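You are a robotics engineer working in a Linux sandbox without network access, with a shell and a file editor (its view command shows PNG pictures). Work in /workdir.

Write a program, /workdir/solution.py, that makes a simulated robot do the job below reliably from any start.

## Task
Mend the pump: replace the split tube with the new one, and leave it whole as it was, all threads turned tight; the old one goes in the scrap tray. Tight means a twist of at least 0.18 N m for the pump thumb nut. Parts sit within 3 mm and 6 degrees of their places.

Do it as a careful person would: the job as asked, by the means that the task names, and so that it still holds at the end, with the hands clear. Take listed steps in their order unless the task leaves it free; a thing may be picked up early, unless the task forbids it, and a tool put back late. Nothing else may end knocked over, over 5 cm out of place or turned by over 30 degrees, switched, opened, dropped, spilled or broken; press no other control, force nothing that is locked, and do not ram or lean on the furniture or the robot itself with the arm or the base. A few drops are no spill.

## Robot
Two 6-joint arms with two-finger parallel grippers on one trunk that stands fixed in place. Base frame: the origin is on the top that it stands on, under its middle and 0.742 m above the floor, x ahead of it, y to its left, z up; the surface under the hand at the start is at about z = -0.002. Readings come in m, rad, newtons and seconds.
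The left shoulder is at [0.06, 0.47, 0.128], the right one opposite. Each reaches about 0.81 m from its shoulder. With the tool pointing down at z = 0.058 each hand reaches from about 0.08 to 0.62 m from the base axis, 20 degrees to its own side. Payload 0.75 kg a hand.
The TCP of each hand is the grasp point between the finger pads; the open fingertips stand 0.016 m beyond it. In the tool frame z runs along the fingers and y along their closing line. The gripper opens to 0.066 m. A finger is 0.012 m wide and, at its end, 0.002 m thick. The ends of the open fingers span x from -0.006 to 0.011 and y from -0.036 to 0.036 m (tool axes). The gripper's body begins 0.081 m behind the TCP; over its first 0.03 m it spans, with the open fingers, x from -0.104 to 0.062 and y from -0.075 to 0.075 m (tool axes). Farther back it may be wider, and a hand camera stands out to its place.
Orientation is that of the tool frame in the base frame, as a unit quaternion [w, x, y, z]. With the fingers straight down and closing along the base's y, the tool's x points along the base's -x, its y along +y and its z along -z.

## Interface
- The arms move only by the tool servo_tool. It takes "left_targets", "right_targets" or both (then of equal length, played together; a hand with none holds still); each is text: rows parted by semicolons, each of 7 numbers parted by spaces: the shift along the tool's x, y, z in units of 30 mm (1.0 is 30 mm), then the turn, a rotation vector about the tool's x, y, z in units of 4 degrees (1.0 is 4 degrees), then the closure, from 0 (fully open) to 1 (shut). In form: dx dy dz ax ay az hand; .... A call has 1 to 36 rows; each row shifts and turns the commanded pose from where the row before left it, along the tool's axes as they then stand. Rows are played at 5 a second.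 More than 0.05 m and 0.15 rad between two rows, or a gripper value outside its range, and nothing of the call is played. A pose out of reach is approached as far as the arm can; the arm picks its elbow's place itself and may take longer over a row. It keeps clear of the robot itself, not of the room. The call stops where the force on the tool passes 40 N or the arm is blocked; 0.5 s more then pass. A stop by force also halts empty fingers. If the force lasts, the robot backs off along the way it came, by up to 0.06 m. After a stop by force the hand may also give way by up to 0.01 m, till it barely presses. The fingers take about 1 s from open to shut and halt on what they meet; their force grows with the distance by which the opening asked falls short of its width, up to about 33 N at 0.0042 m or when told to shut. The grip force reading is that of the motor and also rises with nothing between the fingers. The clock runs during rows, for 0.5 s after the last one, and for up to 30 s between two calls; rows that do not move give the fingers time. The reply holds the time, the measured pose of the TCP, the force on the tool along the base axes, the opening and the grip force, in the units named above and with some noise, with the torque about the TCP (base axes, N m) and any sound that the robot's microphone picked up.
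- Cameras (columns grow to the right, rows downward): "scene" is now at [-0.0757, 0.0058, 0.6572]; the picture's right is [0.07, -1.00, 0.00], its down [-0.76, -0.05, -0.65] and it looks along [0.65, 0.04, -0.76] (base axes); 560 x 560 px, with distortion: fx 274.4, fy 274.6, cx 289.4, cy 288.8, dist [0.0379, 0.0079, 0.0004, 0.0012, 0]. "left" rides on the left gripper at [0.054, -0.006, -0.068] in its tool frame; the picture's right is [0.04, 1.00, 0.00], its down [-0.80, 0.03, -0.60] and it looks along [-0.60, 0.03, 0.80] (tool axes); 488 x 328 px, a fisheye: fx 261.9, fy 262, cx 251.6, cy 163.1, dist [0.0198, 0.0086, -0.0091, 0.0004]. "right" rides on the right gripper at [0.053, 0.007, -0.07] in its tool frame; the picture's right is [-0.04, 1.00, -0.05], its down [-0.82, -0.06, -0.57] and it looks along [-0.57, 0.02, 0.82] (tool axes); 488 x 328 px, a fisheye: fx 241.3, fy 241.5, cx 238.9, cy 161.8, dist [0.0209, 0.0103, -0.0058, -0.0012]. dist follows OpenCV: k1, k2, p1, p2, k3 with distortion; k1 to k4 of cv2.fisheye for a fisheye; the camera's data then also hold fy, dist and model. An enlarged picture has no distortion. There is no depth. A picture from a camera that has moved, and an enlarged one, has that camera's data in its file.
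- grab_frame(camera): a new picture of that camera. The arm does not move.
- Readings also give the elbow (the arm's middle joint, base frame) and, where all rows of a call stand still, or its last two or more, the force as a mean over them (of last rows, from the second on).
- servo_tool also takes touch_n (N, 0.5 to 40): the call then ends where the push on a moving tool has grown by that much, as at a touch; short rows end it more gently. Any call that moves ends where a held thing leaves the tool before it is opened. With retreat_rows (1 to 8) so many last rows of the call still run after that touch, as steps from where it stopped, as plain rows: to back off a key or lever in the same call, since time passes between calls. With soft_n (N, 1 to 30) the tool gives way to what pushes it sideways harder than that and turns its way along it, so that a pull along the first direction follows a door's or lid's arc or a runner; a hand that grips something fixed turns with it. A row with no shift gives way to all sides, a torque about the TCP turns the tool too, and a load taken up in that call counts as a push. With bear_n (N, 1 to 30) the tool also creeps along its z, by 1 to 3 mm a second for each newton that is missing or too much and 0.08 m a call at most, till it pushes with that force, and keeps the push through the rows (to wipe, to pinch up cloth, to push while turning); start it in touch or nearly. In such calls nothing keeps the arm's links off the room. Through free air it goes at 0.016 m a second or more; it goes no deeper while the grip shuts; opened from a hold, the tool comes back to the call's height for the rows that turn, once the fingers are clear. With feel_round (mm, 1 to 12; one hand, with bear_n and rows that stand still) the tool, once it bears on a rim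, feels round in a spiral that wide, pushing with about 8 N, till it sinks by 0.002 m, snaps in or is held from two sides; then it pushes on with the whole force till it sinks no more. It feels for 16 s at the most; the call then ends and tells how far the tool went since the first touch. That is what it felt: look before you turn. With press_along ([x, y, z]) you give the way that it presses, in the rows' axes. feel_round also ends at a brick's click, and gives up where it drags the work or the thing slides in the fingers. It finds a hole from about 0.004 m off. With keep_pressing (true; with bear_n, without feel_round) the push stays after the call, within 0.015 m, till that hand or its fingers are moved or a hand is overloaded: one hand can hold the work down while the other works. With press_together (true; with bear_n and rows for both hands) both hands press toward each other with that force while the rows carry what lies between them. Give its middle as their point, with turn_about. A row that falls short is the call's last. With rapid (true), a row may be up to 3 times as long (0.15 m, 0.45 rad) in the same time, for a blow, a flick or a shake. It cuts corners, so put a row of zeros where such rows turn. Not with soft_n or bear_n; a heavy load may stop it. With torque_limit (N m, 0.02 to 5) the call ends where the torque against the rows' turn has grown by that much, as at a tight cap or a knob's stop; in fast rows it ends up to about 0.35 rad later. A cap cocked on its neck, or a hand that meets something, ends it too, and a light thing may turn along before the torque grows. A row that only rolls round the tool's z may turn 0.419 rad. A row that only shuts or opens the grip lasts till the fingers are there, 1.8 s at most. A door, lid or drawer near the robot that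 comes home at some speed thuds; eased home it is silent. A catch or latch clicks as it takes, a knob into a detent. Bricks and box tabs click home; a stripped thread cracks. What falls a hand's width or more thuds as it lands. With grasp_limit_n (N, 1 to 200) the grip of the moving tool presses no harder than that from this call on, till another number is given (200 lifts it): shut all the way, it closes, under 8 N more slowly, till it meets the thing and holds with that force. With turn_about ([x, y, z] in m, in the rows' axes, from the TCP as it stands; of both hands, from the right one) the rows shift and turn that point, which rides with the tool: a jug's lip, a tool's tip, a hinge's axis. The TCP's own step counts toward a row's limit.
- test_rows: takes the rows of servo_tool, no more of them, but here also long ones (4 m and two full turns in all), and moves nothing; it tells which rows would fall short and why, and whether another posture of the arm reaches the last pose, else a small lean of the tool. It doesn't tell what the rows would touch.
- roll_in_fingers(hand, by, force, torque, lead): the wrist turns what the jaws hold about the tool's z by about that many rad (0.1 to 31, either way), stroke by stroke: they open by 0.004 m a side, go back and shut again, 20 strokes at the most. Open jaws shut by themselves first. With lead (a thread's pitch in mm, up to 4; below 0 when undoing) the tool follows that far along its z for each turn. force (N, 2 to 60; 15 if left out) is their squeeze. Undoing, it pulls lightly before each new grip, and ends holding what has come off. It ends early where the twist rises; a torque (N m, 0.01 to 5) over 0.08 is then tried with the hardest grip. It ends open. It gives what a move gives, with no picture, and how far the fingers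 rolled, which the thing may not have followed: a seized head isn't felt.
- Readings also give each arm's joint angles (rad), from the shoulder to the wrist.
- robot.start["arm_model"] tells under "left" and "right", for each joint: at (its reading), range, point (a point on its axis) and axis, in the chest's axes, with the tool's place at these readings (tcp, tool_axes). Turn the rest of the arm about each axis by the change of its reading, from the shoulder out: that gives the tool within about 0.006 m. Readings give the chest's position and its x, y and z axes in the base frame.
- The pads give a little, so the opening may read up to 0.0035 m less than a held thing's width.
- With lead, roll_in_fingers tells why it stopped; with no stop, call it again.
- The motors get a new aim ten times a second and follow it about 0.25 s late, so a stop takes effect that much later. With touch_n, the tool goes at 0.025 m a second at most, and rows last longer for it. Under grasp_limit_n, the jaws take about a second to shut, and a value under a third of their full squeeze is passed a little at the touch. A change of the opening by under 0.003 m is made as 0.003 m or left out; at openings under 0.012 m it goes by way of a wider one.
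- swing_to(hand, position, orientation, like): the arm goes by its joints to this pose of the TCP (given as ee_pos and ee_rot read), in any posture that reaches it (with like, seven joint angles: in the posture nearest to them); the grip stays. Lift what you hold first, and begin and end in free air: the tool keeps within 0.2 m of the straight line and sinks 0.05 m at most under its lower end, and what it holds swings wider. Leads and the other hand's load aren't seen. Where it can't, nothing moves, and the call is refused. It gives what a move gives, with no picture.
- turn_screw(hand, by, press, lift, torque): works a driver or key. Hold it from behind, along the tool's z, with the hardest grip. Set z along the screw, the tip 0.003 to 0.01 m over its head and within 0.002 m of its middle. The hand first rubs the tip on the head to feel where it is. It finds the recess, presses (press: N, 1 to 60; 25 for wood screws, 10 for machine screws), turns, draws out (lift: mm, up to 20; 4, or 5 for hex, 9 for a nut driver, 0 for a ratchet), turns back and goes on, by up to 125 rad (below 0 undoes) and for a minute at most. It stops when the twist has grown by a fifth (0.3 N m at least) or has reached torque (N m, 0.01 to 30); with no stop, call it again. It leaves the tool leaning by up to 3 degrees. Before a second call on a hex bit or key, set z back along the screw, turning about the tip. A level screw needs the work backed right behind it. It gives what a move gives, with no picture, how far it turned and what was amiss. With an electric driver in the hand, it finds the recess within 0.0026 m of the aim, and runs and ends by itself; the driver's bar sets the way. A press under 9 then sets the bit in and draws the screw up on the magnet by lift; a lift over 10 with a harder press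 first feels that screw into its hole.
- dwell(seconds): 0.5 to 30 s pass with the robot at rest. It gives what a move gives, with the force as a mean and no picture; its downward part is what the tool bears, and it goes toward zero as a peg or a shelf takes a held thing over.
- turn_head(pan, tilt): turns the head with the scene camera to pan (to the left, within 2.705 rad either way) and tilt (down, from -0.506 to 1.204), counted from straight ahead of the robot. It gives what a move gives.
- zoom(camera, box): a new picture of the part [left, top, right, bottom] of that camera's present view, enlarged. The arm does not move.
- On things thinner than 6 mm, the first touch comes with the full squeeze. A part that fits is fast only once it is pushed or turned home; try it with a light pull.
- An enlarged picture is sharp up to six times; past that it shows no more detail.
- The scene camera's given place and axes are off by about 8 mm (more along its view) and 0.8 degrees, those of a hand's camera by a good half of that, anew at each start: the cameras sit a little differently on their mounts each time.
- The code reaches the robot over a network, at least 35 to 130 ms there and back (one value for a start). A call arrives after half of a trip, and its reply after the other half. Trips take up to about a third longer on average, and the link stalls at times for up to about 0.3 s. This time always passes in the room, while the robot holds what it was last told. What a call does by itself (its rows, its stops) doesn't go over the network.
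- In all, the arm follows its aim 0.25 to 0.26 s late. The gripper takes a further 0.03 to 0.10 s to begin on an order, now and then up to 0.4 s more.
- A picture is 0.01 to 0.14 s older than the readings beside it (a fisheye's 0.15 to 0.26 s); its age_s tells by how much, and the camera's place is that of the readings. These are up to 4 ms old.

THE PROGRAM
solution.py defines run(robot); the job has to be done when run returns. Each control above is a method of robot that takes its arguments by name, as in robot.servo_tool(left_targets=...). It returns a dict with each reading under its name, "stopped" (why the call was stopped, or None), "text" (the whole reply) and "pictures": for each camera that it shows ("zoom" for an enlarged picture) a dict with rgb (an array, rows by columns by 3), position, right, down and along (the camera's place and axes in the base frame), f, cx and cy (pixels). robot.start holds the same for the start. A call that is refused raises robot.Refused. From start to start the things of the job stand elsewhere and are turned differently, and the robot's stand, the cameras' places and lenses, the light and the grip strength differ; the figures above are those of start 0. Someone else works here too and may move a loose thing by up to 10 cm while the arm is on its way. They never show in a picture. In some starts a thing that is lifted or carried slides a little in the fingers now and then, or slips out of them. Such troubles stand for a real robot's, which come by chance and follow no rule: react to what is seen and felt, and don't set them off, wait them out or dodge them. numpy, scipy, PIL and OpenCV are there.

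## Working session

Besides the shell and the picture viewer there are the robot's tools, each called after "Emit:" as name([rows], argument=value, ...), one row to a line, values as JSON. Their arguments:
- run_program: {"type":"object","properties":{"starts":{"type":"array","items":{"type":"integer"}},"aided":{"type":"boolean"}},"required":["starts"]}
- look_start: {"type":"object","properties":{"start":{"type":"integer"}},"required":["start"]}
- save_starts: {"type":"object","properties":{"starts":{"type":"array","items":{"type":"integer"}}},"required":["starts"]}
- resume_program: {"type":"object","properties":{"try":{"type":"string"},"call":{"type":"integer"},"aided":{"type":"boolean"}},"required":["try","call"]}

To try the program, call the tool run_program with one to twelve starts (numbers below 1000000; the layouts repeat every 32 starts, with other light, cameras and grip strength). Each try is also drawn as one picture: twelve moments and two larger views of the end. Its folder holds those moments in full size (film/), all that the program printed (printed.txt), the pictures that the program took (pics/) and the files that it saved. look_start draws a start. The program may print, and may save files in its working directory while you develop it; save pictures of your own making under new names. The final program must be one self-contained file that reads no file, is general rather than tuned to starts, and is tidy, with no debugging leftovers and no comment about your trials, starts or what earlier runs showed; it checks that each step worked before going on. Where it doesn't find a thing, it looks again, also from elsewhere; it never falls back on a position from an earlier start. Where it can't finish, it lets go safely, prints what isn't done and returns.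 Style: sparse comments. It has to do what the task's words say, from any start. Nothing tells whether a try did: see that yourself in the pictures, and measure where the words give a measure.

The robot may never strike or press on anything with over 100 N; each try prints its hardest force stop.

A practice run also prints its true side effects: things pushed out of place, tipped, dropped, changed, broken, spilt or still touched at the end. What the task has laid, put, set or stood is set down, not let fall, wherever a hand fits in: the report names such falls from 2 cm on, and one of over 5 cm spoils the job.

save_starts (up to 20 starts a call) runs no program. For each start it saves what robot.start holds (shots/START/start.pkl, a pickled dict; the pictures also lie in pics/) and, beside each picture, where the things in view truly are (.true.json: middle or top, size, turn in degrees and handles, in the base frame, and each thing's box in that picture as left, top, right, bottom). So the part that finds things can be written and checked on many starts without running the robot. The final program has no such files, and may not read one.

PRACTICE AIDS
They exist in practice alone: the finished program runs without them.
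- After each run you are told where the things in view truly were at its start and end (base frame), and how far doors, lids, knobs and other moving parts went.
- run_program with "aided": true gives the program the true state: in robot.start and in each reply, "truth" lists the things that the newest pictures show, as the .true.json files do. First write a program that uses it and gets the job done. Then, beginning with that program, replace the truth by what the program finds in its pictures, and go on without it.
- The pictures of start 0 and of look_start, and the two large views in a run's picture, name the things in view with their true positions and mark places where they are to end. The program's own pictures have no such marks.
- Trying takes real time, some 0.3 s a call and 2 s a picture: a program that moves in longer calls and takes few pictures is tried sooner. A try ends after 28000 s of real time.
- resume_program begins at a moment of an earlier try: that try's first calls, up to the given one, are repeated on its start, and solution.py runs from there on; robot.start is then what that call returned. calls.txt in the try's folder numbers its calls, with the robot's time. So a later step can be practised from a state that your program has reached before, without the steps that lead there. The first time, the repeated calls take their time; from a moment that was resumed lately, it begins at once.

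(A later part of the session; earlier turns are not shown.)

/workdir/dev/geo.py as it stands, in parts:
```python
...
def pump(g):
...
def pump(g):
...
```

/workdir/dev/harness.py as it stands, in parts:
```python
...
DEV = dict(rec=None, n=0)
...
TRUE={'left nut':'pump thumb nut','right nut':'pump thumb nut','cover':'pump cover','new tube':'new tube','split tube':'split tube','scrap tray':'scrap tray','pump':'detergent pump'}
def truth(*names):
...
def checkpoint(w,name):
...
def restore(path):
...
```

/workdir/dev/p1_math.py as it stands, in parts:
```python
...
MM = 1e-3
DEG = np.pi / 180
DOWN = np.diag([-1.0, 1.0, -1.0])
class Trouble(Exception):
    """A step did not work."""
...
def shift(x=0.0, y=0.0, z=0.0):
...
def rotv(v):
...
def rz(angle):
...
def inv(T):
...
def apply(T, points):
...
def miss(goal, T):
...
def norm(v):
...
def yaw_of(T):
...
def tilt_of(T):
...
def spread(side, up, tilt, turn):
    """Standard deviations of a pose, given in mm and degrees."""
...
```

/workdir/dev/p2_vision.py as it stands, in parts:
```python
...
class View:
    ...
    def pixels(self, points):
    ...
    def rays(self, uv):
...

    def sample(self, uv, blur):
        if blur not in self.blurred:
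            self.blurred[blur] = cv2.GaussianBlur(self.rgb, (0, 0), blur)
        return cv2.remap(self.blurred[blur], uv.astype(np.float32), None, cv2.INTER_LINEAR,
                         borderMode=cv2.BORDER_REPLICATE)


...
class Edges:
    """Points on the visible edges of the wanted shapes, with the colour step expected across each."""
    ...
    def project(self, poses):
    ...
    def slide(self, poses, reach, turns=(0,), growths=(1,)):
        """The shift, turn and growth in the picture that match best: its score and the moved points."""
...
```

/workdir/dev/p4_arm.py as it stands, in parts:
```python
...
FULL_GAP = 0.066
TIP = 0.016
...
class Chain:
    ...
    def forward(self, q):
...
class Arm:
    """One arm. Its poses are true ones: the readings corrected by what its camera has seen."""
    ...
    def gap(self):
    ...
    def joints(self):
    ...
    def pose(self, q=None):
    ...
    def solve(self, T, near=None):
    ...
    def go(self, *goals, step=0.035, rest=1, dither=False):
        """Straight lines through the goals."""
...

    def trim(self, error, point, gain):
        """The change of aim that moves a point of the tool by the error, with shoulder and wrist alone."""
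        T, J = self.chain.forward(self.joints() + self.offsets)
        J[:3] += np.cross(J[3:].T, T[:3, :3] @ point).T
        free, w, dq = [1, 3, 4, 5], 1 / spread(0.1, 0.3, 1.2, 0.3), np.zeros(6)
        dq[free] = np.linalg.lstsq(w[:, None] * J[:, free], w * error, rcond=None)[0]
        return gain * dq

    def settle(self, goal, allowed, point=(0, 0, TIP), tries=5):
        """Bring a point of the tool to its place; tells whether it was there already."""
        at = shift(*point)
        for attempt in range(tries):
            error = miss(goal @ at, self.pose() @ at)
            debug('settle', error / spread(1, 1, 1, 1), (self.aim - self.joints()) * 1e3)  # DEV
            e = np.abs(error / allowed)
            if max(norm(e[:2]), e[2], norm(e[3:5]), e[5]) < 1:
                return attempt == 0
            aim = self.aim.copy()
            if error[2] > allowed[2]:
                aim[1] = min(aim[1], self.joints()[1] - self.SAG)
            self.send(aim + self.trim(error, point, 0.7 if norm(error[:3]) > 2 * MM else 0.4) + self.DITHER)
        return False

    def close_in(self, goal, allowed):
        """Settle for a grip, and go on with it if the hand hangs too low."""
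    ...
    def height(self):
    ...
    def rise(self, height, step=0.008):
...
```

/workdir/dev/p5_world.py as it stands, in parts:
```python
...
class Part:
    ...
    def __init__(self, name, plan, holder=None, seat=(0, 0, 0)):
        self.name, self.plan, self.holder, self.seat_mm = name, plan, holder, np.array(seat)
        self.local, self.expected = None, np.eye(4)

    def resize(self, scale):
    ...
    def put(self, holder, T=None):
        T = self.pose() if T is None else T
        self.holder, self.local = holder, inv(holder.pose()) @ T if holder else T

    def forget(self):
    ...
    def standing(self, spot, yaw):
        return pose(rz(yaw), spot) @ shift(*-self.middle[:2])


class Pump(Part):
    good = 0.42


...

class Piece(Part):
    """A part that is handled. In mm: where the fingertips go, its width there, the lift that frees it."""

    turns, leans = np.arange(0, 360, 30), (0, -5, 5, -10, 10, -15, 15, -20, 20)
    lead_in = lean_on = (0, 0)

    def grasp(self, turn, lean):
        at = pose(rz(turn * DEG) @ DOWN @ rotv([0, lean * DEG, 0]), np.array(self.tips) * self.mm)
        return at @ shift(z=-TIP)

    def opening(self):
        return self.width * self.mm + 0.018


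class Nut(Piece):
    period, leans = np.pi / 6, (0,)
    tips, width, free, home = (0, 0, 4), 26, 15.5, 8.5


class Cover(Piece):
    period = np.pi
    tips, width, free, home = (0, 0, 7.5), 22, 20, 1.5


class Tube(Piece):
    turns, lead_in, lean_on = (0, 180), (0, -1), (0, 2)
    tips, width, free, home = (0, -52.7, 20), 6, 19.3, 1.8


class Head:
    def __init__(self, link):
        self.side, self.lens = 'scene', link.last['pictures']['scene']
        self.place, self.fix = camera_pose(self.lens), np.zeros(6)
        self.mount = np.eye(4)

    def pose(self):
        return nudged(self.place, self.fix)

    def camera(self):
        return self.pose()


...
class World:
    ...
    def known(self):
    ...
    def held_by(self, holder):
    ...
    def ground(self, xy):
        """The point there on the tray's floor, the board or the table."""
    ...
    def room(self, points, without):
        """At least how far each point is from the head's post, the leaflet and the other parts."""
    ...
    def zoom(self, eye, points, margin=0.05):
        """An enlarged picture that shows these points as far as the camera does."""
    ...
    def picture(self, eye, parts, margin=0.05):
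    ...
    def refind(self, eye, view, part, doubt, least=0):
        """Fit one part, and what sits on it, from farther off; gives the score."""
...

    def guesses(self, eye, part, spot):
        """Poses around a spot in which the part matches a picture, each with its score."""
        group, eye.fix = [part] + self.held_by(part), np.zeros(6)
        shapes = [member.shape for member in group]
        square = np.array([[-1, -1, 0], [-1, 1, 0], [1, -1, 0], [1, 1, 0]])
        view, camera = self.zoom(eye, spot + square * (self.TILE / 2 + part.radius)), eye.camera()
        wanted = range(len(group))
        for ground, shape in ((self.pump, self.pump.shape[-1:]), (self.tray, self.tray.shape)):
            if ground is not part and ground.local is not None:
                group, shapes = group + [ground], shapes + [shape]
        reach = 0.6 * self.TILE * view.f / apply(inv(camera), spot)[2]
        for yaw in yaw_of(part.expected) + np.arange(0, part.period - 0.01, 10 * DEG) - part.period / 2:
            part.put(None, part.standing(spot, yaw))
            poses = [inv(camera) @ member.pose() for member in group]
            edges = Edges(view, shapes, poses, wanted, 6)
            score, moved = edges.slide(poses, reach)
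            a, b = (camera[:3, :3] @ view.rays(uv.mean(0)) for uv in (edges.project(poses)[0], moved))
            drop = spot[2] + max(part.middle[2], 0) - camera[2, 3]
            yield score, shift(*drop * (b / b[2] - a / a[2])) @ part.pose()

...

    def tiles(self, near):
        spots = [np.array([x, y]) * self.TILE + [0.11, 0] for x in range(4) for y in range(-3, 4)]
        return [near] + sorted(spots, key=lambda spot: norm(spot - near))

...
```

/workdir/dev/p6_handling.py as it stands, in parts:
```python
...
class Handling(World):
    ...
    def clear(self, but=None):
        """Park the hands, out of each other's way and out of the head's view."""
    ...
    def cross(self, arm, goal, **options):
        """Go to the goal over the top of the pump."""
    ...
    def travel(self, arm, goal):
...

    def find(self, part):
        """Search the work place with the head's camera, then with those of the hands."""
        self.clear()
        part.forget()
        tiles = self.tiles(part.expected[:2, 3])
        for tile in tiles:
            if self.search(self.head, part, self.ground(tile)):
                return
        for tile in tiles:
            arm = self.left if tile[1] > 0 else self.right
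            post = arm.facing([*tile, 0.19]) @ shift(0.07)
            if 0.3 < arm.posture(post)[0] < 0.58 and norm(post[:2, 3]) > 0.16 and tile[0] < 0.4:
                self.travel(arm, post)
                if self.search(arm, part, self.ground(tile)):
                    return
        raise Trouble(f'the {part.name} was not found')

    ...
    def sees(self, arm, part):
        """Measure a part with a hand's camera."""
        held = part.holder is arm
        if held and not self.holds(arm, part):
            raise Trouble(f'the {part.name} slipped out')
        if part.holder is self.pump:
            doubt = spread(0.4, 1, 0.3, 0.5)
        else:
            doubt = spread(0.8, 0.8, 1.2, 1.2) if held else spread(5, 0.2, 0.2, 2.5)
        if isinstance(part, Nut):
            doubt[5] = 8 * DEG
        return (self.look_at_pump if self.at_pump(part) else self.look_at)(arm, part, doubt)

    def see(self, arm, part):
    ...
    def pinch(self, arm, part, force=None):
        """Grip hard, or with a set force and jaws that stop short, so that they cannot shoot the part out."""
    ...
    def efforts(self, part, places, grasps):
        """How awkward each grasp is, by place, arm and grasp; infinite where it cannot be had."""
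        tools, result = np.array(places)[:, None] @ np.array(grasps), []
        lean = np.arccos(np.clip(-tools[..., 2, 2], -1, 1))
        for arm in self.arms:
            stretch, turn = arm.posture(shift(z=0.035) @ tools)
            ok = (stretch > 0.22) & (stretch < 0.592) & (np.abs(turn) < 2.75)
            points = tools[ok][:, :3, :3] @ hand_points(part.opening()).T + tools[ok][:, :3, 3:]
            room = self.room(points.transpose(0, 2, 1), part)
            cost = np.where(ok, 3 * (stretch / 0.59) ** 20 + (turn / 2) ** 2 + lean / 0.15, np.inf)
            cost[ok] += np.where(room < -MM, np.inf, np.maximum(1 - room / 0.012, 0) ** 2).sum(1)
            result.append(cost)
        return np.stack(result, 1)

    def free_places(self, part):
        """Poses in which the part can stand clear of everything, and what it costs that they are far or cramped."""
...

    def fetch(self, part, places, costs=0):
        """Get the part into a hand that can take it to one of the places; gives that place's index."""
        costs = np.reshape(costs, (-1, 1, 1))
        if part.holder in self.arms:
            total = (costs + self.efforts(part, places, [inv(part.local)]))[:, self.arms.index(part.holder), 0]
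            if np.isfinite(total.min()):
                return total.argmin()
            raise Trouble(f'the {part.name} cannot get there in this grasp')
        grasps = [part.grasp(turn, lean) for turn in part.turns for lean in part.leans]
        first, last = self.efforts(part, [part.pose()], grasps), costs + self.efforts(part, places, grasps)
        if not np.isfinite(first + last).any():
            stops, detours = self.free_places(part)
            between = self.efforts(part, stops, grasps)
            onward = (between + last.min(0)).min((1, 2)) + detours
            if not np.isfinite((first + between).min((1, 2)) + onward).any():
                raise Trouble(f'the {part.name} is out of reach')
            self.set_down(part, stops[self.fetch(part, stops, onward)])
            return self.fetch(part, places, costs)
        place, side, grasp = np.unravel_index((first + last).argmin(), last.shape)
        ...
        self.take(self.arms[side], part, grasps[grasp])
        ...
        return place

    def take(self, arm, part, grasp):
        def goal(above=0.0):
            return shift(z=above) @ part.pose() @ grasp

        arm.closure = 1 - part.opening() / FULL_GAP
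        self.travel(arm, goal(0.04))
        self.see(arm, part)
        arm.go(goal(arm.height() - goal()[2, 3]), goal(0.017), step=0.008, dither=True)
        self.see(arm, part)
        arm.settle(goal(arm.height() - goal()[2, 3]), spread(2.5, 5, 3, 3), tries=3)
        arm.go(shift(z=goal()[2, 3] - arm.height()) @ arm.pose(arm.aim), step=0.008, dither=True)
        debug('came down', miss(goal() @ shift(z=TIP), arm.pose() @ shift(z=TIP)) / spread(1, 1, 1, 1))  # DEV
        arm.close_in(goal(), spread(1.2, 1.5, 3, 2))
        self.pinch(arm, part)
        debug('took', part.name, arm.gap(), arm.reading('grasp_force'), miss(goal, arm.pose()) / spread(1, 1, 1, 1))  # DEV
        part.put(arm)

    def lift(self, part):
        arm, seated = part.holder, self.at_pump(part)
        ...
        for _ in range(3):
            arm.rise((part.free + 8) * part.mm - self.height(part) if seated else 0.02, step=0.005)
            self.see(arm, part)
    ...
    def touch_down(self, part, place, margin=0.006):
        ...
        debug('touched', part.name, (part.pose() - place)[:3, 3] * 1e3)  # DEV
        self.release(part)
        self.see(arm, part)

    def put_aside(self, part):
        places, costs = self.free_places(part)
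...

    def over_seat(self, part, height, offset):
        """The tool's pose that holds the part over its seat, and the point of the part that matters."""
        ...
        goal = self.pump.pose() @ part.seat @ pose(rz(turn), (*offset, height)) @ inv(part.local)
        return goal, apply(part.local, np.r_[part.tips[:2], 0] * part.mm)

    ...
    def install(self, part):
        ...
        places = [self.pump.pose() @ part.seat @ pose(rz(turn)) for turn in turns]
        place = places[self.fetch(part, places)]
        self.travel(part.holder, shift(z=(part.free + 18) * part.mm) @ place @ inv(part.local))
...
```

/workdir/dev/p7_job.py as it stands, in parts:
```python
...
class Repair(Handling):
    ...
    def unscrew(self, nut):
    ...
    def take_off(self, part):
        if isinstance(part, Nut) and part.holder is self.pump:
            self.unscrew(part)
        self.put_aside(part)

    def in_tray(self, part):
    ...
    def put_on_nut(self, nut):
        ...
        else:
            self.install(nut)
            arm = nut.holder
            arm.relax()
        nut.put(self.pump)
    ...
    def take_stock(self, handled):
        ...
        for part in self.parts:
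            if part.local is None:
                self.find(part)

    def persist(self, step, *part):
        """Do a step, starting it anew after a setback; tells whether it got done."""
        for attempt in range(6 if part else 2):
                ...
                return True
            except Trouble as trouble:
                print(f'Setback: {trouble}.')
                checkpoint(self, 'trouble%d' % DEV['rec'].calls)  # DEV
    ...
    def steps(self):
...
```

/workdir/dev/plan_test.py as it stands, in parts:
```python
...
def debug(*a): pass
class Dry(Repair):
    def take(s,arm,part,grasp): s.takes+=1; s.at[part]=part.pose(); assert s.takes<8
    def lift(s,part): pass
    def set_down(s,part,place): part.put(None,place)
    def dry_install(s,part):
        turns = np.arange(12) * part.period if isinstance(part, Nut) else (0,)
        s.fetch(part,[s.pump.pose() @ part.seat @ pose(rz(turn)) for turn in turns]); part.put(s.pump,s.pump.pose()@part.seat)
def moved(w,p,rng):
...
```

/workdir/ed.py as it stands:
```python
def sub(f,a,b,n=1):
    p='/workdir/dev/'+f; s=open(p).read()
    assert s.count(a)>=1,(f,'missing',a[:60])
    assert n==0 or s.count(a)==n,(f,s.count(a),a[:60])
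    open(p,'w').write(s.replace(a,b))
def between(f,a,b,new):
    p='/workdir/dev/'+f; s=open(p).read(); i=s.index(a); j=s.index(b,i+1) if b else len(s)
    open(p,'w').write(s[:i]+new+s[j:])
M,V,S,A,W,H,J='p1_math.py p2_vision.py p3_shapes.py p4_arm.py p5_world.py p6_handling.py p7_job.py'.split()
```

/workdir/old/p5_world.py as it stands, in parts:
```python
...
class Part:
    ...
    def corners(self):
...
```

```bash
cd /workdir && cat > /tmp/e.py <<'E'
from ed import *
sub(W,"        self.local, self.expected = None, np.eye(4)\n","        self.local, self.expected, self.askew = None, np.eye(4), False\n")
sub(W,"        self.holder, self.local = holder, inv(holder.pose()) @ T if holder else T\n","        self.holder, self.local, self.askew = holder, inv(holder.pose()) @ T if holder else T, False\n")
sub(W,'''        return pose(rz(yaw), spot) @ shift(*-self.middle[:2])
''','''        return pose(rz(yaw), spot) @ shift(*-self.middle[:2])

    def ways_to_stand(self, spot):
        turns = np.arange(0, self.period - 0.01, 10 * DEG) - self.period / 2
        return [self.standing(spot, yaw_of(self.expected) + turn) for turn in turns]
''')
between(W,"class Piece(Part):","class Head:",'''class Piece(Part):
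    """A part that is handled. In mm: where it is gripped, its width there, the lift that frees it."""

    turns, leans = np.arange(0, 360, 30), (0, -5, 5, -10, 10, -15, 15, -20, 20)
    lead_in = lean_on = (0, 0)
    tilts = (0, 15, 30)

    def grasp(self, turn, lean):
        at = pose(rz(turn * DEG) @ DOWN @ rotv([0, lean * DEG, 0]), np.array(self.grip) * self.mm)
        return at @ shift(z=4 * MM - TIP)

    def opening(self):
        return self.width * self.mm + 0.018

    def ways_to_fall(self, spot):
        turns = [turn for turn in np.arange(-4, 5) * 10 * DEG if abs(turn) < self.period / 2]
        tilts = [rotv(tilt * rz(way)[0]) for tilt in np.array(self.tilts) * DEG
                 for way in np.linspace(0, 2 * np.pi, 1 + int(23 * np.sin(tilt)), endpoint=False)]
        poses = [pose(tilt @ rz(yaw_of(self.expected) + turn)) @ shift(*-self.middle) for tilt in tilts for turn in turns]
        return [shift(*spot) @ shift(z=-apply(T, self.corners)[:, 2].min()) @ T for T in poses]


class Nut(Piece):
    period, leans, tilts = np.pi / 6, (0, -20, 20, -60, 60, -143, 143), (0, 30, 90, 180)
    grip, width, free, home = (0, 0, 8), 26, 15.5, 8.5


class Cover(Piece):
    period = np.pi
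    grip, width, free, home = (0, 0, 11.5), 22, 20, 1.5


class Tube(Piece):
    turns, lead_in, lean_on = (0, 180), (0, -1), (0, 2)
    grip, width, free, home = (0, -52.7, 24.3), 6, 19.3, 1.8


''')
between(W,"    def guesses(","    def tiles(",'''    def guesses(self, eye, part, spot, candidates):
        """For each candidate pose at a spot, its best score in a picture and where around the spot it gets it."""
        group, eye.fix = [part] + self.held_by(part), np.zeros(6)
        square = np.array([[-1, -1, 0], [-1, 1, 0], [1, -1, 0], [1, 1, 0]])
        view, camera = self.zoom(eye, spot + square * (self.TILE / 2 + part.radius)), eye.camera()
        others = [other for other in self.known() if other not in group]
        shapes = [member.shape for member in group]
        for other in others:
            shapes.append([solid for solid in other.shape if apply(other.pose(), solid.v)[:, 2].max() < spot[2] + MM])
            if type(other) is type(part):
                view.blank(apply(inv(camera) @ other.pose(), other.corners))
        reach = 0.6 * self.TILE * view.f / apply(inv(camera), spot)[2]
        for T in candidates:
            part.put(None, T)
            poses = [inv(camera) @ thing.pose() for thing in group + others]
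            edges = Edges(view, shapes, poses, range(len(group)), 6)
            score, moved = edges.slide(poses, reach)
            a, b = (camera[:3, :3] @ view.rays(uv.mean(0)) for uv in (edges.project(poses)[0], moved))
            drop = max(apply(T, part.middle)[2], spot[2]) - camera[2, 3]
            yield score, shift(*drop * (b / b[2] - a / a[2])) @ T

    def search(self, eye, part, spot, least=0, askew=False):
        """Look for a part around a spot, and adopt a pose that scores over `least`; gives its score or zero."""
        best, tried = (0, part.local, part.askew), []
        try:
            candidates = part.ways_to_fall(spot) if askew else part.ways_to_stand(spot)
            guesses = sorted(self.guesses(eye, part, spot, candidates), key=lambda guess: -guess[0])
        except Trouble:
            guesses = []
        debug('search', part.name, askew, spot * 1e3, [(round(float(s), 2), round(yaw_of(T) / DEG), round(tilt_of(T) / DEG)) for s, T in guesses[:5]])  # DEV
        for score, T in guesses:
            if score < max(0.15, 0.7 * guesses[0][0]) or best[0] > 0.8 or len(tried) == (6 if askew else 3):
                break
            if any(norm(miss(T, other) / spread(30, 30, 25, 35)) < 1 for other in tried):
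                continue
            tried.append(T)
            part.local, middle = None, apply(T, part.middle)
            if part is self.pump or self.room(middle[None], part)[0] > 0:
                part.local = T if askew else part.standing(self.ground(middle), yaw_of(T))
                score = self.refind(eye, self.picture(eye, [part]), part, spread(15, 12 * askew, 10 * askew, 8))
                if score > max(best[0], least, part.good):
                    best = score, part.local, askew
        score, part.local, part.askew = best
        return score

''')
sub(V,"    def sample(self, uv, blur):",'''    def blank(self, points):
        """Paint over whatever has these corners."""
        outline = cv2.convexHull(np.clip(self.pixels(points), -1e4, 1e4).astype(np.int32))
        for thickness in (cv2.FILLED, 12):
            cv2.drawContours(self.rgb, [outline], 0, np.median(self.rgb, (0, 1)).tolist(), thickness)

    def sample(self, uv, blur):''')
between(H,"    def find(","        for tile in tiles:\n            arm = self.left",'''    def find(self, part):
        """Search with the head's camera, first where the part may have fallen, then with those of the hands."""
        self.clear()
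        part.forget()
        tiles = self.tiles(part.expected[:2, 3])
        score = self.search(self.head, part, self.ground(tiles[0]))
        if isinstance(part, Piece):
            for spot in (self.ground(tiles[0]), np.r_[tiles[0], self.pump.pose()[2, 3] + 0.024]):
                if score < 0.77:
                    score = self.search(self.head, part, spot, max(score, part.good) + 0.05, askew=True) or score
        if score or any(self.search(self.head, part, self.ground(tile)) for tile in tiles[1:]):
            return
''')
sub(H,'''        else:
            doubt = spread(0.8, 0.8, 1.2, 1.2) if held else spread(5, 0.2, 0.2, 2.5)
''','''        elif held:
            doubt = spread(0.8, 0.8, 1.2, 1.2)
        else:
            doubt = spread(5, 5, 3, 3) if part.askew else spread(5, 0.2, 0.2, 2.5)
''')
sub(H,"(np.abs(turn) < 2.75)\n","(np.abs(turn) < 2.75) & (lean < 42 * DEG)\n")
sub(H,"def fetch(self, part, places, costs=0):","def fetch(self, part, places, costs=0, upright=False):")
sub(H,'''        if not np.isfinite(first + last).any():
''','''        last[..., [upright and grasp[2, 2] > -0.999 for grasp in grasps]] = np.inf
        if not np.isfinite(first + last).any():
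''')
sub(H,"return self.fetch(part, places, costs)","return self.fetch(part, places, costs, upright)")
between(H,"    def take(","        self.pinch(arm, part)\n        debug('took'",'''    def take(self, arm, part, grasp):
        way = (part.pose() @ grasp)[:3, 2] if part.askew else DOWN[2]

        def back(height):
            return shift(*height * way / way[2])

        arm.closure = 1 - part.opening() / FULL_GAP
        self.travel(arm, back(0.04) @ part.pose() @ grasp)
        self.see(arm, part)
        goal = part.pose() @ grasp
        arm.go(back(arm.height() - goal[2, 3]) @ goal, back(0.017) @ goal, step=0.008, dither=True)
        self.see(arm, part)
        goal = part.pose() @ grasp
        arm.settle(back(arm.height() - goal[2, 3]) @ goal, spread(2.5, 5, 3, 3), tries=3)
        arm.go(back(goal[2, 3] - arm.height()) @ arm.pose(arm.aim), step=0.008, dither=True)
        debug('came down', miss(goal @ shift(z=TIP), arm.pose() @ shift(z=TIP)) / spread(1, 1, 1, 1))  # DEV
        arm.close_in(goal, spread(1.2, 1.5, 3, 2))
''')
sub(H,"arm.rise((part.free + 8) * part.mm - self.height(part) if seated else 0.02, step=0.005)","arm.rise(max((part.free + 8) * part.mm - self.height(part), 0.01) if seated else 0.02, step=0.005)")
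sub(H,'''        self.release(part)
        self.see(arm, part)
''','''        self.release(part)
        if tilt_of(place) > 0.1 or not self.sees(arm, part):
            self.find(part)
''')
sub(H,"    def over_seat(",'''    def stand_up(self, nut):
        """Set a toppled nut down at a slant from which it tips over: from its head to its rim, from there to its collar."""
        for _ in range(4):
            if tilt_of(nut.pose()) < 60 * DEG:
                return
            up = nut.pose()[2, :3]
            heading = np.round(np.arctan2(up[1], up[0]) / nut.period) * nut.period
            slant = pose(rotv([0, (-106 if up[2] < -0.7 else -30) * DEG, 0]) @ rz(-heading))
            places, costs = self.free_places(nut)
            places = places @ shift(z=-apply(slant, nut.corners)[:, 2].min()) @ slant
            self.set_down(nut, places[self.fetch(nut, places, costs)])
        raise Trouble(f'the {nut.name} does not stand up')

    def over_seat(''')
sub(H,"place = places[self.fetch(part, places)]","place = places[self.fetch(part, places, upright=isinstance(part, Nut))]")
sub(J,'''        else:
            self.install(nut)
''','''        else:
            self.stand_up(nut)
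            self.install(nut)
''')
sub(J,'''            self.unscrew(part)
        self.put_aside(part)''','''            self.unscrew(part)
        if part.holder or apply(part.pose(), part.middle)[2] > self.pump.pose()[2, 3] - 0.03:
            self.put_aside(part)''')
E
PYTHONPATH=. python3 /tmp/e.py
cat > dev/t13.py <<'E'
# drops injected by the harness
import random
def trial(R):
    rng=random.Random(int(R.start['left_ee_pos'][0]*1e4+R.start['left_wrist_force'][0]*10)+SEED)
    w=Repair(R) if 'CK' not in globals() else restore(CK); S=dict(left=None,part=None,on=False)
    send,lift,release,find,feel=Arm.send,Handling.lift,Handling.release,Handling.find,Handling.feel_in
    def send2(arm,aims,**o):
        p=S['part']
        if S['on'] and S['left'] is not None and p.holder is arm:
            if len(aims)>=S['left']:
                n,S['left'],S['on']=S['left'],None,False
                send(arm,list(aims)[:n],**o); debug('DROP',p.name,'at',(inv(w.pump.pose())@p.pose())[:3,3]*1e3)
                arm.grip(arm.gap()+0.006); arm.grip(arm.gap()+0.004); arm.rise(0.025); arm.grip(0); truth(TRUE[p.name]); raise Trouble('DROPPED')
            S['left']-=len(aims)
        return send(arm,aims,**o)
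    def lift2(s,p): S['on']=True; return lift(s,p)
    def release2(s,*a): S['on']=False; return release(s,*a)
    def feel2(s,*a): S['on']=False; return feel(s,*a)
    def find2(s,p):
        try: find(s,p)
        except Trouble: raise RuntimeError('NOT FOUND '+p.name)
        debug('FOUND',p.name,p.askew,apply(p.pose(),p.middle)*1e3,'yaw %.0f tilt %.0f'%(yaw_of(p.pose())/DEG,tilt_of(p.pose())/DEG)); truth(TRUE[p.name])
    tiles=World.tiles
    Arm.send,Handling.lift,Handling.release,Handling.find,Handling.feel_in=send2,lift2,release2,find2,feel2
    ok=True
    if 'CK' not in globals(): ok=w.persist(w.survey); checkpoint(w,'s0')
    World.tiles=lambda s,n:tiles(s,n)[:4]
    for k,(step,part,_) in list(enumerate(w.steps()))[globals().get('FIRST',0):globals().get('LAST',8)]:
        S.update(part=part,left=rng.randint(8,30) if k>=2 else None,on=False)
        if ok: debug('STEP',step.__name__,part.name); ok=w.persist(step,part); checkpoint(w,f's{k+1}')
    w.persist(w.let_go); debug('ALL DONE' if ok else 'GAVE UP')
SEED=0
E
sed -i 's/w=load(run,.s0.); w.__class__=Dry;/w=load(run,"s0"); w.__class__=Dry; [setattr(p,"askew",False) for p in w.parts];/; s/for turn in turns\]); part.put(s.pump/for turn in turns],upright=isinstance(part,Nut)); part.put(s.pump/' dev/plan_test.py; export OMP_NUM_THREADS=1; time python3 dev/plan_test.py
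```

```text
16 [(('cover', '1'), 400), (('left nut', '1'), 123), (('left nut', '2'), 5), (('new tube', '1'), 369), (('new tube', '2'), 31), (('right nut', '1'), 127), (('right nut', '2'), 1)] max cpu 2.9
real	0m51.685s
user	1m39.933s
sys	0m1.034s
```

```bash
cd /workdir && cat > /tmp/e.py <<'E'
from ed import *
between(H,"    def stand_up(","    def over_seat(",'''    def stand_up(self, nut):
        """Set a toppled nut down at a slant, so that it tips from its head to its rim, or from there to its collar."""
        for _ in range(4):
            tilt = tilt_of(nut.pose()) / DEG
            if tilt < 60:
                return
            slant = pose(rotv([0, (106 if tilt > 135 else 30) * DEG, 0]))
            slant[2, 3] = -apply(slant, nut.corners)[:, 2].min()
            places, costs = self.free_places(nut)
            places = [place @ slant @ pose(rz(turn * DEG)) for place in places[::3] for turn in nut.turns]
            self.set_down(nut, places[self.fetch(nut, places, np.repeat(costs[::3], len(nut.turns)))])
        raise Trouble(f'the {nut.name} does not stand up')

''')
sub(J,'''            self.stand_up(nut)
''','')
sub(J,'''        if part.holder or apply(part.pose(), part.middle)[2] > self.pump.pose()[2, 3] - 0.03:
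            self.put_aside(part)''','''        self.put_aside(part)''')
sub(J,'''            if part.local is None:
                self.find(part)
''','''            if part.local is None:
                self.find(part)
        for nut in self.nuts:
            self.stand_up(nut)
''')
E
PYTHONPATH=. python3 /tmp/e.py
sed -i 's/^    w,calls,DEV\[.n.\]=pickle.loads(path); /&[p.__dict__.setdefault("askew",False) for p in w.parts]; /' dev/harness.py
cat > dev/t14.py <<'E'
def trial(R):
    w=restore(CK); step,part,_=w.steps()[FIRST]; n=[0]
    def s2(p):
        n[0]+=1
        if n[0]==1: raise Trouble('resumed')
        step(p)
    tiles=World.tiles; World.tiles=lambda s,n:tiles(s,n)[:3]
    ok=w.persist(s2,part)
    for k,(step,part,_) in list(enumerate(w.steps()))[FIRST+1:LAST]:
        if ok: debug('STEP',step.__name__,part.name); ok=w.persist(step,part); checkpoint(w,f's{k+1}')
    w.persist(w.let_go); debug('ALL DONE' if ok else 'GAVE UP')
E
./mk.sh 025_start67 trouble495 7 8 dev/t14.py
```

```text
['[495 834s] CHECKPOINT trouble495\n']
```

Emit:
resume_program(try="025_start67", call=495, aided=true)

```text
start 67: the program ran to its end; ended at 896 s after 92 calls; force stops 0; side effects: none; picture: runs/026_start67/film.png
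truly, at the start (base frame, m): pump rotor middle [0.312, -0.037, 0.07], turned -83.0 degrees; new tube middle [0.311, 0.107, 0.025], turned -171.0 degrees; pump cover middle [0.307, -0.037, 0.091], turned -83.0 degrees; pump thumb nut middle [0.301, 0.016, 0.093], turned -83.0 degrees; pump thumb nut middle [0.314, -0.09, 0.093], turned -83.0 degrees; split tube middle [0.29, -0.039, 0.077], turned -83.0 degrees; scrap tray top [0.356, -0.28, 0.013], turned 4.0 degrees; detergent pump middle [0.307, -0.037, 0.055], turned -83.0 degrees; detergent pump board middle [0.326, -0.035, 0.009], turned -83.0 degrees; scrap tray middle [0.356, -0.28, 0.022], turned 4.0 degrees; detergent pump leaflet middle [0.583, 0.096, 0.131], turned -85.0 degrees
truly, at the end (base frame, m): pump rotor middle [0.312, -0.037, 0.07], turned -83.0 degrees; new tube middle [0.291, -0.04, 0.077], turned -83.0 degrees; pump cover middle [0.308, -0.037, 0.091], turned -83.0 degrees; pump thumb nut middle [0.301, 0.016, 0.093], turned -14.0 degrees; pump thumb nut middle [0.318, -0.154, 0.022], turned 98.0 degrees; split tube middle [0.36, -0.276, 0.029], turned -176.0 degrees; scrap tray top [0.356, -0.28, 0.013], turned 3.0 degrees; scrap tray middle [0.356, -0.28, 0.022], turned 3.0 degrees; detergent pump middle [0.307, -0.037, 0.055], turned -83.0 degrees; detergent pump board middle [0.326, -0.035, 0.009], turned -83.0 degrees; detergent pump leaflet middle [0.583, 0.096, 0.131], turned -85.0 degrees
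[587 840s] GAVE UP
[587 840s] real time 131 cpu 58
```

```bash
cd /workdir && W=170 ./d 026_start67 | grep -v ERR | head -32
```

```text
Setback: resumed.
[495 834s] CHECKPOINT trouble495
[498 840s] fit 200 scene 0.73 cam [0 0 -0.1 0 0 0] pump 0.73 [-0.5 0.6 0 0 0 0.2]
[499 840s] fit 201 scene 0.61 cam [-0.1 0.1 0.6 0.1 -0.2 0] scrap tray 0.61 [-0.9 0.8 0 0 0 0]
[499 840s] fit 202 scene 0.55 cam [0 0 -2 0 0 0] scrap tray 0.55 [2.6 -4.8 0 0 0 0.1]
[500 840s] search right nut False [323.2 -154.6 15.6] [(0.72, 92, 0), (0.72, 102, 0), (0.7, 82, 0)]
[501 840s] fit 203 scene 0.27 cam [0 0 0.4 0 0 0] right nut 0.27 [0.1 0.7 0 0 0 3.5]
[501 840s] fit 204 scene 0.25 cam [0 0 -0.3 0 0 0] right nut 0.25 [0.6 0.5 0 0 0 0.1]
[502 840s] search right nut True [323.2 -154.6 15.6] [(0.75, 87, 0), (0.75, 101, 30), (0.75, 90, 90), (0.74, 105, 30), (0.74, 75, 90)]
[504 840s] fit 205 scene 0.48 cam [0 0 -0.9 0 0 0] right nut 0.48 [-0.2 1.7 2 6.9 -9 11.2]
[504 840s] fit 206 scene 0.45 cam [0 0 -0.7 0 0 0] right nut 0.45 [-0.1 1 1.5 5.5 -9.1 -1.6]
[505 840s] fit 207 scene 0.67 cam [0 0 1.9 0 0 0] right nut 0.67 [0.2 6.6 -5.7 -4.9 -6.2 -6.3]
[505 840s] fit 208 scene 0.60 cam [0 0 1.5 0 0 0] right nut 0.60 [1.8 4.9 -4.7 -6.7 -3.1 6]
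[506 840s] fit 209 scene 0.19 cam [0 0 0.6 0 0 0] right nut 0.19 [2.8 1.1 -2.6 -0.9 -1.4 -5.8]
[506 840s] fit 210 scene 0.22 cam [0 0 -1 0 0 0] right nut 0.22 [3.9 1.6 1.3 -7.6 7.9 -2.6]
[507 840s] fit 211 scene 0.56 cam [0 0 1.8 0 0 0] right nut 0.56 [4.1 4.8 -5.3 -4.8 -18.9 0.2]
[507 840s] fit 212 scene 0.52 cam [0 0 1.5 0 0 0] right nut 0.52 [4.6 2.6 -4.2 -12.1 -16.5 8.3]
[508 840s] fit 213 scene 0.38 cam [0 0 0.2 0 0 0] right nut 0.38 [-0.2 -2.1 0.2 -5.9 15.9 0.7]
[508 840s] fit 214 scene 0.48 cam [0 0 -1.2 0 0 0] right nut 0.48 [1.5 2.9 1.9 -1.3 18.1 0]
[509 840s] search right nut True [323.2 -154.6 90.5] [(0.77, 109, 30), (0.75, 105, 90), (0.74, 100, 30), (0.74, 111, 30), (0.73, 90, 90)]
[510 840s] fit 215 scene 0.33 cam [0 0 0.6 0 0 0] right nut 0.33 [1.1 -2.3 -0.7 5.7 1.2 -1.7]
[510 840s] fit 216 scene 0.32 cam [0 0 0.3 0 0 0] right nut 0.32 [1.2 -1.6 -0.1 5.6 -2.5 10.6]
[511 840s] fit 217 scene 0.35 cam [0 0 0.6 0 0 0] right nut 0.35 [0.2 2.1 -2 -4.5 5.6 5.4]
[511 840s] fit 218 scene 0.35 cam [0 0 0.4 0 0 0] right nut 0.35 [0.7 1.4 -1.6 -4.3 7.2 -4.3]
[512 840s] fit 219 scene 0.20 cam [0 0 -0.5 0 0 0] right nut 0.20 [1.6 -2.1 1.4 -7.3 -8.5 7]
[512 840s] fit 220 scene 0.21 cam [0 0 0.1 0 0 0] right nut 0.21 [-1.3 2.3 -0.2 -5.3 0.4 -2.3]
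[513 840s] fit 221 scene 0.26 cam [0 0 0.5 0 0 0] right nut 0.26 [-1.1 2.1 -0.7 -8.7 -7.5 -3.4]
[513 840s] fit 222 scene 0.21 cam [0 0 1.2 0 0 0] right nut 0.21 [-2.2 1.6 -2 -6.5 -2.5 7]
[514 840s] fit 223 scene 0.39 cam [0 0 1 0 0 0] right nut 0.39 [2.8 2.3 -3.1 -15.2 -15 -0.9]
[514 840s] fit 224 scene 0.21 cam [0 0 0.9 0 0 0] right nut 0.21 [1.6 2.8 -3 -21.4 -6.3 -3.6]
[515 840s] fit 225 scene 0.31 cam [0 0 0.5 0 0 0] right nut 0.31 [-0.9 1.5 -1.8 -14.8 15.4 2.7]
[515 840s] fit 226 scene 0.27 cam [0 0 -0.2 0 0 0] right nut 0.27 [2.2 -0.1 0.8 -7.8 8.6 0]
```

```bash
cd /workdir && W=170 ./d 026_start67 'Setback|plan|ERR right' | head; python3 mont.py /tmp/m.png 3 0.45 runs/026_start67/fits/{205,207,211}.jpg
```

```text
Setback: resumed.
Setback: the right nut is out of reach.
Setback: the right nut is out of reach.
Setback: the right nut is out of reach.
Setback: the right nut is out of reach.
Setback: the right nut is out of reach.
```

View /tmp/m.png

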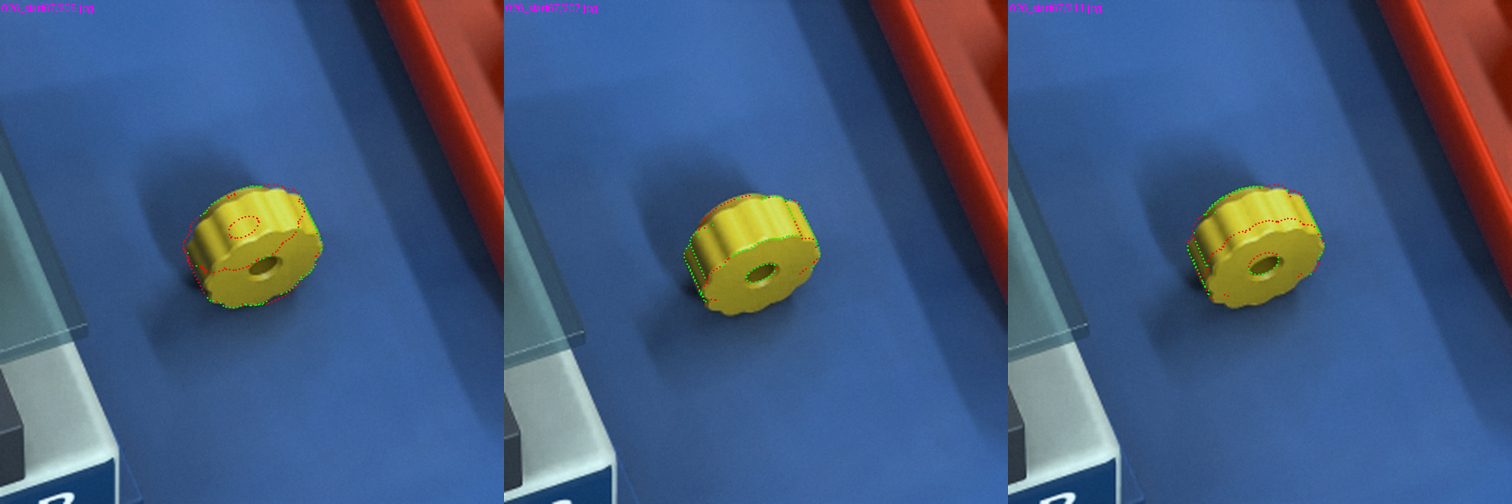

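```bash
cd /workdir && cat > /tmp/e.py <<'E'
from ed import *
sub(W,"(0, -20, 20, -60, 60, -143, 143)","(0, -20, 20, -90, 90, -143, 143)")
sub(H,"(106 if tilt > 135 else 30)","(106 if tilt > 135 else 56)")
between(W,"    def guesses(","    def tiles(",'''    def guesses(self, eye, part, spot, ways, within):
        """For each way the part may lie around a spot, its best score in a picture and its pose there; best first."""
        group, eye.fix, found = [part] + self.held_by(part), np.zeros(6), []
        square = np.array([[-1, -1, 0], [-1, 1, 0], [1, -1, 0], [1, 1, 0]])
        view, camera = self.zoom(eye, spot + square * (within + part.radius), 0.7 * within), eye.camera()
        others = [other for other in self.known() if other not in group]
        shapes = [member.shape for member in group]
        for other in others:
            shapes.append([solid for solid in other.shape if apply(other.pose(), solid.v)[:, 2].max() < spot[2] + MM])
            if type(other) is type(part):
                view.blank(apply(inv(camera) @ other.pose(), other.corners))
        reach = 1.2 * within * view.f / apply(inv(camera), spot)[2]
        for T in ways(spot):
            part.put(None, T)
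            poses = [inv(camera) @ thing.pose() for thing in group + others]
            edges = Edges(view, shapes, poses, range(len(group)), 6)
            score, moved = edges.slide(poses, reach)
            a, b = (camera[:3, :3] @ view.rays(uv.mean(0)) for uv in (edges.project(poses)[0], moved))
            drop = max(apply(T, part.middle)[2], spot[2]) - camera[2, 3]
            found.append((score, shift(*drop * (b / b[2] - a / a[2])) @ T))
        return sorted(found, key=lambda guess: -guess[0])

    def search(self, eye, part, spot, least=0, askew=False):
        """Look for a part around a spot, and adopt a pose that scores over `least`; gives its score or zero."""
        best, tried, size = (0, part.local, part.askew), [], part.radius / MM
        ways, doubt = part.ways_to_stand, spread(15, 0, 0, 8)
        if askew:
            ways, doubt = part.ways_to_fall, spread(size / 8, size / 8, 10, 8)
        try:
            guesses = self.guesses(eye, part, spot, ways, self.TILE / 2)
            if askew and isinstance(part, Nut):
                guesses = self.guesses(eye, part, np.r_[apply(guesses[0][1], part.middle)[:2], spot[2]], ways, 0.018)
        except Trouble:
            guesses = []
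        debug('search', part.name, askew, spot * 1e3, [(round(float(s), 2), round(yaw_of(T) / DEG), round(tilt_of(T) / DEG)) for s, T in guesses[:5]])  # DEV
        for score, T in guesses:
            if score < max(0.15, 0.7 * guesses[0][0]) or best[0] > 0.8 or len(tried) == (6 if askew else 3):
                break
            if any(norm(miss(T, other) / spread(30, 30, 25, 35)) < 1 for other in tried):
                continue
            tried.append(T)
            part.local, middle = None, apply(T, part.middle)
            if part is self.pump or self.room(middle[None], part)[0] > 0:
                part.local = T if askew else part.standing(self.ground(middle), yaw_of(T))
                score = self.refind(eye, self.picture(eye, [part]), part, doubt)
                if score > max(best[0], least, part.good):
                    best = score, part.local, askew
        score, part.local, part.askew = best
        return score

''')
E
PYTHONPATH=. python3 /tmp/e.py; ./mk.sh 025_start67 trouble495 7 8 dev/t14.py
```

```text
['[495 834s] CHECKPOINT trouble495\n']
```

Emit:
resume_program(try="025_start67", call=495, aided=true)

```text
start 67: the program ran to its end; ended at 914 s after 66 calls; force stops 0; side effects: pump nut1 is still touched; picture: runs/027_start67/film.png
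truly, at the start (base frame, m): pump rotor middle [0.312, -0.037, 0.07], turned -83.0 degrees; new tube middle [0.311, 0.107, 0.025], turned -171.0 degrees; pump cover middle [0.307, -0.037, 0.091], turned -83.0 degrees; pump thumb nut middle [0.301, 0.016, 0.093], turned -83.0 degrees; pump thumb nut middle [0.314, -0.09, 0.093], turned -83.0 degrees; split tube middle [0.29, -0.039, 0.077], turned -83.0 degrees; scrap tray top [0.356, -0.28, 0.013], turned 4.0 degrees; detergent pump middle [0.307, -0.037, 0.055], turned -83.0 degrees; detergent pump board middle [0.326, -0.035, 0.009], turned -83.0 degrees; scrap tray middle [0.356, -0.28, 0.022], turned 4.0 degrees; detergent pump leaflet middle [0.583, 0.096, 0.131], turned -85.0 degrees
truly, at the end (base frame, m): pump rotor middle [0.312, -0.037, 0.07], turned -83.0 degrees; new tube middle [0.291, -0.04, 0.077], turned -83.0 degrees; pump cover middle [0.308, -0.037, 0.091], turned -83.0 degrees; pump thumb nut middle [0.301, 0.016, 0.093], turned -14.0 degrees; pump thumb nut middle [0.317, -0.092, 0.126], turned -98.0 degrees; split tube middle [0.36, -0.276, 0.029], turned -176.0 degrees; scrap tray top [0.356, -0.28, 0.013], turned 3.0 degrees; detergent pump middle [0.307, -0.037, 0.055], turned -83.0 degrees; detergent pump board middle [0.327, -0.035, 0.009], turned -83.0 degrees; scrap tray middle [0.356, -0.28, 0.022], turned 3.0 degrees; detergent pump leaflet middle [0.583, 0.096, 0.131], turned -85.0 degrees
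AttributeError: 'Nut' object has no attribute 'tips'. Did you mean: 'tilts'?
[561 914s] real time 90 cpu 12
```

```bash
cd /workdir && W=150 ./d 027_start67 | grep -v -E 'ERR|lower|tray|CHECK' | head -50
```

```text
Setback: resumed.
[498 840s] fit 200 scene 0.72 cam [0 0 -0.1 0 0 0] pump 0.72 [-0.5 0.5 0 0 0 0.2]
[500 840s] search right nut False [323.2 -154.6 15.6] [(0.74, 92, 0), (0.71, 102, 0), (0.7, 82, 0)]
[501 840s] fit 203 scene 0.26 cam [0 0 -0.3 0 0 0] right nut 0.26 [0.2 1.2 0 0 0 2.6]
[501 840s] fit 204 scene 0.24 cam [0 0 0.3 0 0 0] right nut 0.24 [0.3 0.2 0 0 0 -0.8]
[503 840s] search right nut True [323.2 -154.6 15.6] [(0.69, 105, 90), (0.69, 90, 90), (0.68, 105, 90), (0.67, 90, 90), (0.67, 109, 30)]
[504 840s] fit 205 scene 0.59 cam [0 0 0.8 0 0 0] right nut 0.59 [-0.3 0 -0.5 -0.5 7.6 4.6]
[504 840s] fit 206 scene 0.59 cam [0 0 0.4 0 0 0] right nut 0.59 [-0.3 0.1 -0.3 1 8.3 -7.6]
[505 840s] fit 207 scene 0.47 cam [0 0 -0.5 0 0 0] right nut 0.47 [0.1 0.1 0 -1.6 3.9 -1.2]
[505 840s] fit 208 scene 0.40 cam [0 0 -0.2 0 0 0] right nut 0.40 [0.2 -0.3 0.2 -0.9 1.7 1.4]
[506 840s] fit 209 scene 0.57 cam [0 0 0.6 0 0 0] right nut 0.57 [-0.1 0.1 -0.4 -2 -7.1 8.6]
[506 840s] fit 210 scene 0.68 cam [0 0 0.7 0 0 0] right nut 0.68 [-0.3 0.2 -0.5 -3 -6.3 -4.1]
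[507 840s] fit 211 scene 0.44 cam [0 0 -0.6 0 0 0] right nut 0.44 [0.1 0.2 0 8.8 -5.4 -6]
[507 840s] fit 212 scene 0.46 cam [0 0 -0.4 0 0 0] right nut 0.46 [0.1 0.1 0 5.9 -8.7 7.6]
[508 840s] fit 213 scene 0.47 cam [0 0 -0.6 0 0 0] right nut 0.47 [0.1 0 -0.1 4.8 5.3 -5.4]
[508 840s] fit 214 scene 0.41 cam [0 0 -0.6 0 0 0] right nut 0.41 [0.1 0 -0.1 6.2 2.7 6.3]
[509 840s] fit 215 scene 0.24 cam [0 0 0.2 0 0 0] right nut 0.24 [-0.2 0.1 0 -4.7 0.8 -5.3]
[509 840s] fit 216 scene 0.29 cam [0 0 1.1 0 0 0] right nut 0.29 [-0.4 0.4 0 0.3 3.6 -2.1]
[511 840s] search right nut True [323.2 -154.6 90.5] [(0.51, 109, 30), (0.5, 105, 90), (0.5, 105, 90), (0.5, 90, 90), (0.49, 120, 90)]
[512 840s] fit 217 scene 0.35 cam [0 0 -0.1 0 0 0] right nut 0.35 [0 0 0 6.1 -0.8 -2.7]
[512 840s] fit 218 scene 0.26 cam [0 0 -0.4 0 0 0] right nut 0.26 [0 -0.1 0.1 5.9 -9.3 0]
[513 840s] fit 219 scene 0.38 cam [0 0 -0.8 0 0 0] right nut 0.38 [0.7 0.2 -0.6 -8.4 7.5 -4.2]
[513 840s] fit 220 scene 0.37 cam [0 0 -0.5 0 0 0] right nut 0.37 [0.6 0 -0.5 -4.8 6.8 5.2]
[514 840s] fit 221 scene 0.32 cam [0 0 0.2 0 0 0] right nut 0.32 [0.1 0 -0.1 -6.9 -3.2 -1.1]
[514 840s] fit 222 scene 0.37 cam [0 0 0.2 0 0 0] right nut 0.37 [0.1 0 -0.1 -7.9 -3.7 -0.4]
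[515 840s] fit 223 scene 0.20 cam [0 0 0.5 0 0 0] right nut 0.20 [-0.1 0.1 0.1 -5.1 -4.2 -0.3]
[515 840s] fit 224 scene 0.22 cam [0 0 0.6 0 0 0] right nut 0.22 [0 -0.1 -0.1 -3.1 -8.2 -4.3]
[516 840s] fit 225 scene 0.23 cam [0 0 -1 0 0 0] right nut 0.23 [0.1 -0.1 0.1 8.4 6.2 -0.6]
[516 840s] fit 226 scene 0.24 cam [0 0 -0.5 0 0 0] right nut 0.24 [0.1 -0.2 0 14.4 7.9 -2.8]
[517 840s] fit 227 scene 0.24 cam [0 0 0.3 0 0 0] right nut 0.24 [-0.1 0.2 -0.1 1.1 -2.6 4.4]
[517 840s] fit 228 scene 0.19 cam [0 0 0.8 0 0 0] right nut 0.19 [-0.1 0.4 -0.2 2.1 0.6 -2.4]
[517 840s] plan right nut right cost 7.265 grasp 60 to [335 -165 24.3]
[519 853s] fit 229 right 0.57 cam [0 0 0.3 0 0 0] right nut 0.57 [1.5 2.5 -0.4 1.9 -1.5 -1]
[519 853s] fit 230 right 0.56 cam [0 0 0.1 0 0 0] right nut 0.56 [1.2 2 -0.3 0 -0.9 -6.5]
[519 853s] fit 231 right 0.56 cam [0 0 0.1 0 0 0] right nut 0.56 [1.8 1.5 0.1 -0.2 -0.7 -3.4]
[521 856s] fit 232 right 0.54 cam [0 0 0 0 0 0] right nut 0.54 [0.1 -0.3 0.4 -0.4 0.1 -3.1]
[521 856s] fit 233 right 0.58 cam [0 0 0 0 0 0] right nut 0.58 [0.1 -0.2 0 -2.3 0.5 -2.3]
[521 856s] fit 234 right 0.57 cam [0 0 0 0 0 0] right nut 0.57 [0.2 -0.4 -0.4 2.1 -2.9 -2.5]
[521 856s] settle [-3.5 -6.1 0 2.3 -1.6 -0.1] [-4.2 -13.9 26 0.6 -3.4 4.9]
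[522 858s] settle [-0.6 -1 1.2 3.6 -2.6 -0.1] [-3.1 -17.3 26.3 -0.4 -7 6.7]
[523 860s] settle [-0.4 0.3 1.4 4 -2.6 0.1] [-3.1 -18.2 25.4 3 -7.9 3.1]
[525 864s] came down [-1.6 -1.1 -2 3.4 -2.4 0]
[525 864s] settle [-1.6 -1.1 -2 3.4 -2.4 0] [-1.6 -15.3 27.3 0 -4.3 6.2]
[526 866s] settle [-0.6 0.7 0 4 -2.8 -0.1] [-1.3 -16.9 27.8 4.1 -7.4 5]
[527 868s] settle [0.3 0 0.1 3.9 -3 0.3] [-2.1 -17.3 27.5 1.6 -7.3 0]
[529 871s] took right nut 0.025 33.200 [-1.5 -1.3 0.6 3.8 -2.7 -0.2]
[532 873s] fit 235 right 0.61 cam [0 0 0 0 0 0] right nut 0.61 [0.9 0.7 0.1 -0.1 0.1 0.4]
[532 873s] fit 236 right 0.63 cam [0 0 0 0 0 0] right nut 0.63 [1.2 1.2 -0.3 0.5 0.2 1.6]
[532 873s] fit 237 right 0.32 cam [0 0 0 0 0 0] right nut 0.32 [0 1.1 0.4 -0.3 -0.1 0.1]
[534 878s] fit 238 right 0.57 cam [0 0 0 0 0 0] right nut 0.57 [0.2 0.3 -0.1 0 -0.1 0.2]
```

```bash
cd /workdir && python3 - <<'E'
import re,glob,numpy as np
for key in ('aligned','took'):
    v=[[float(x) for x in re.findall(r'-?\d+\.?\d*',l.split('[')[-1])] for f in glob.glob('runs/02[345]_*/debug.txt') for l in open(f) if f' {key} ' in l]
    v=np.array(v); print(key,len(v),np.round(np.percentile(np.hypot(v[:,3],v[:,4]),[50,90,97,100]),1))
E
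cat > /tmp/e.py <<'E'
from ed import *
sub(H,"part.tips[:2]","part.grip[:2]")
between(A,"    def trim(","    def settle(",'''    def trim(self, error, point, gain):
        """The change of aim that moves a point of the tool by the error, sparing the joints that stick most."""
        T, J = self.chain.forward(self.joints() + self.offsets)
        J[:3] += np.cross(J[3:].T, T[:3, :3] @ point).T
        free, w, dq = [1, 3, 4, 5], 1 / spread(0.1, 0.3, 1.2, 0.3), np.zeros(6)
        dq[free] = np.linalg.lstsq(w[:, None] * J[:, free], w * error, rcond=None)[0]
        if norm((error - J @ dq)[3:]) > 2.5 * DEG:
            dq = np.linalg.solve(J, error)
        return gain * dq

''')
sub(J,"            except Trouble as trouble:\n                print","            except (Trouble, ValueError) as trouble:\n                print")
E
PYTHONPATH=. python3 /tmp/e.py; grep -n "\.tips" dev/p*.py; python3 dev/build.py dev/t13.py
```

```text
aligned 101 [0.7 1.5 2.  2.5]
took 200 [0.4 0.9 1.  1.9]
```

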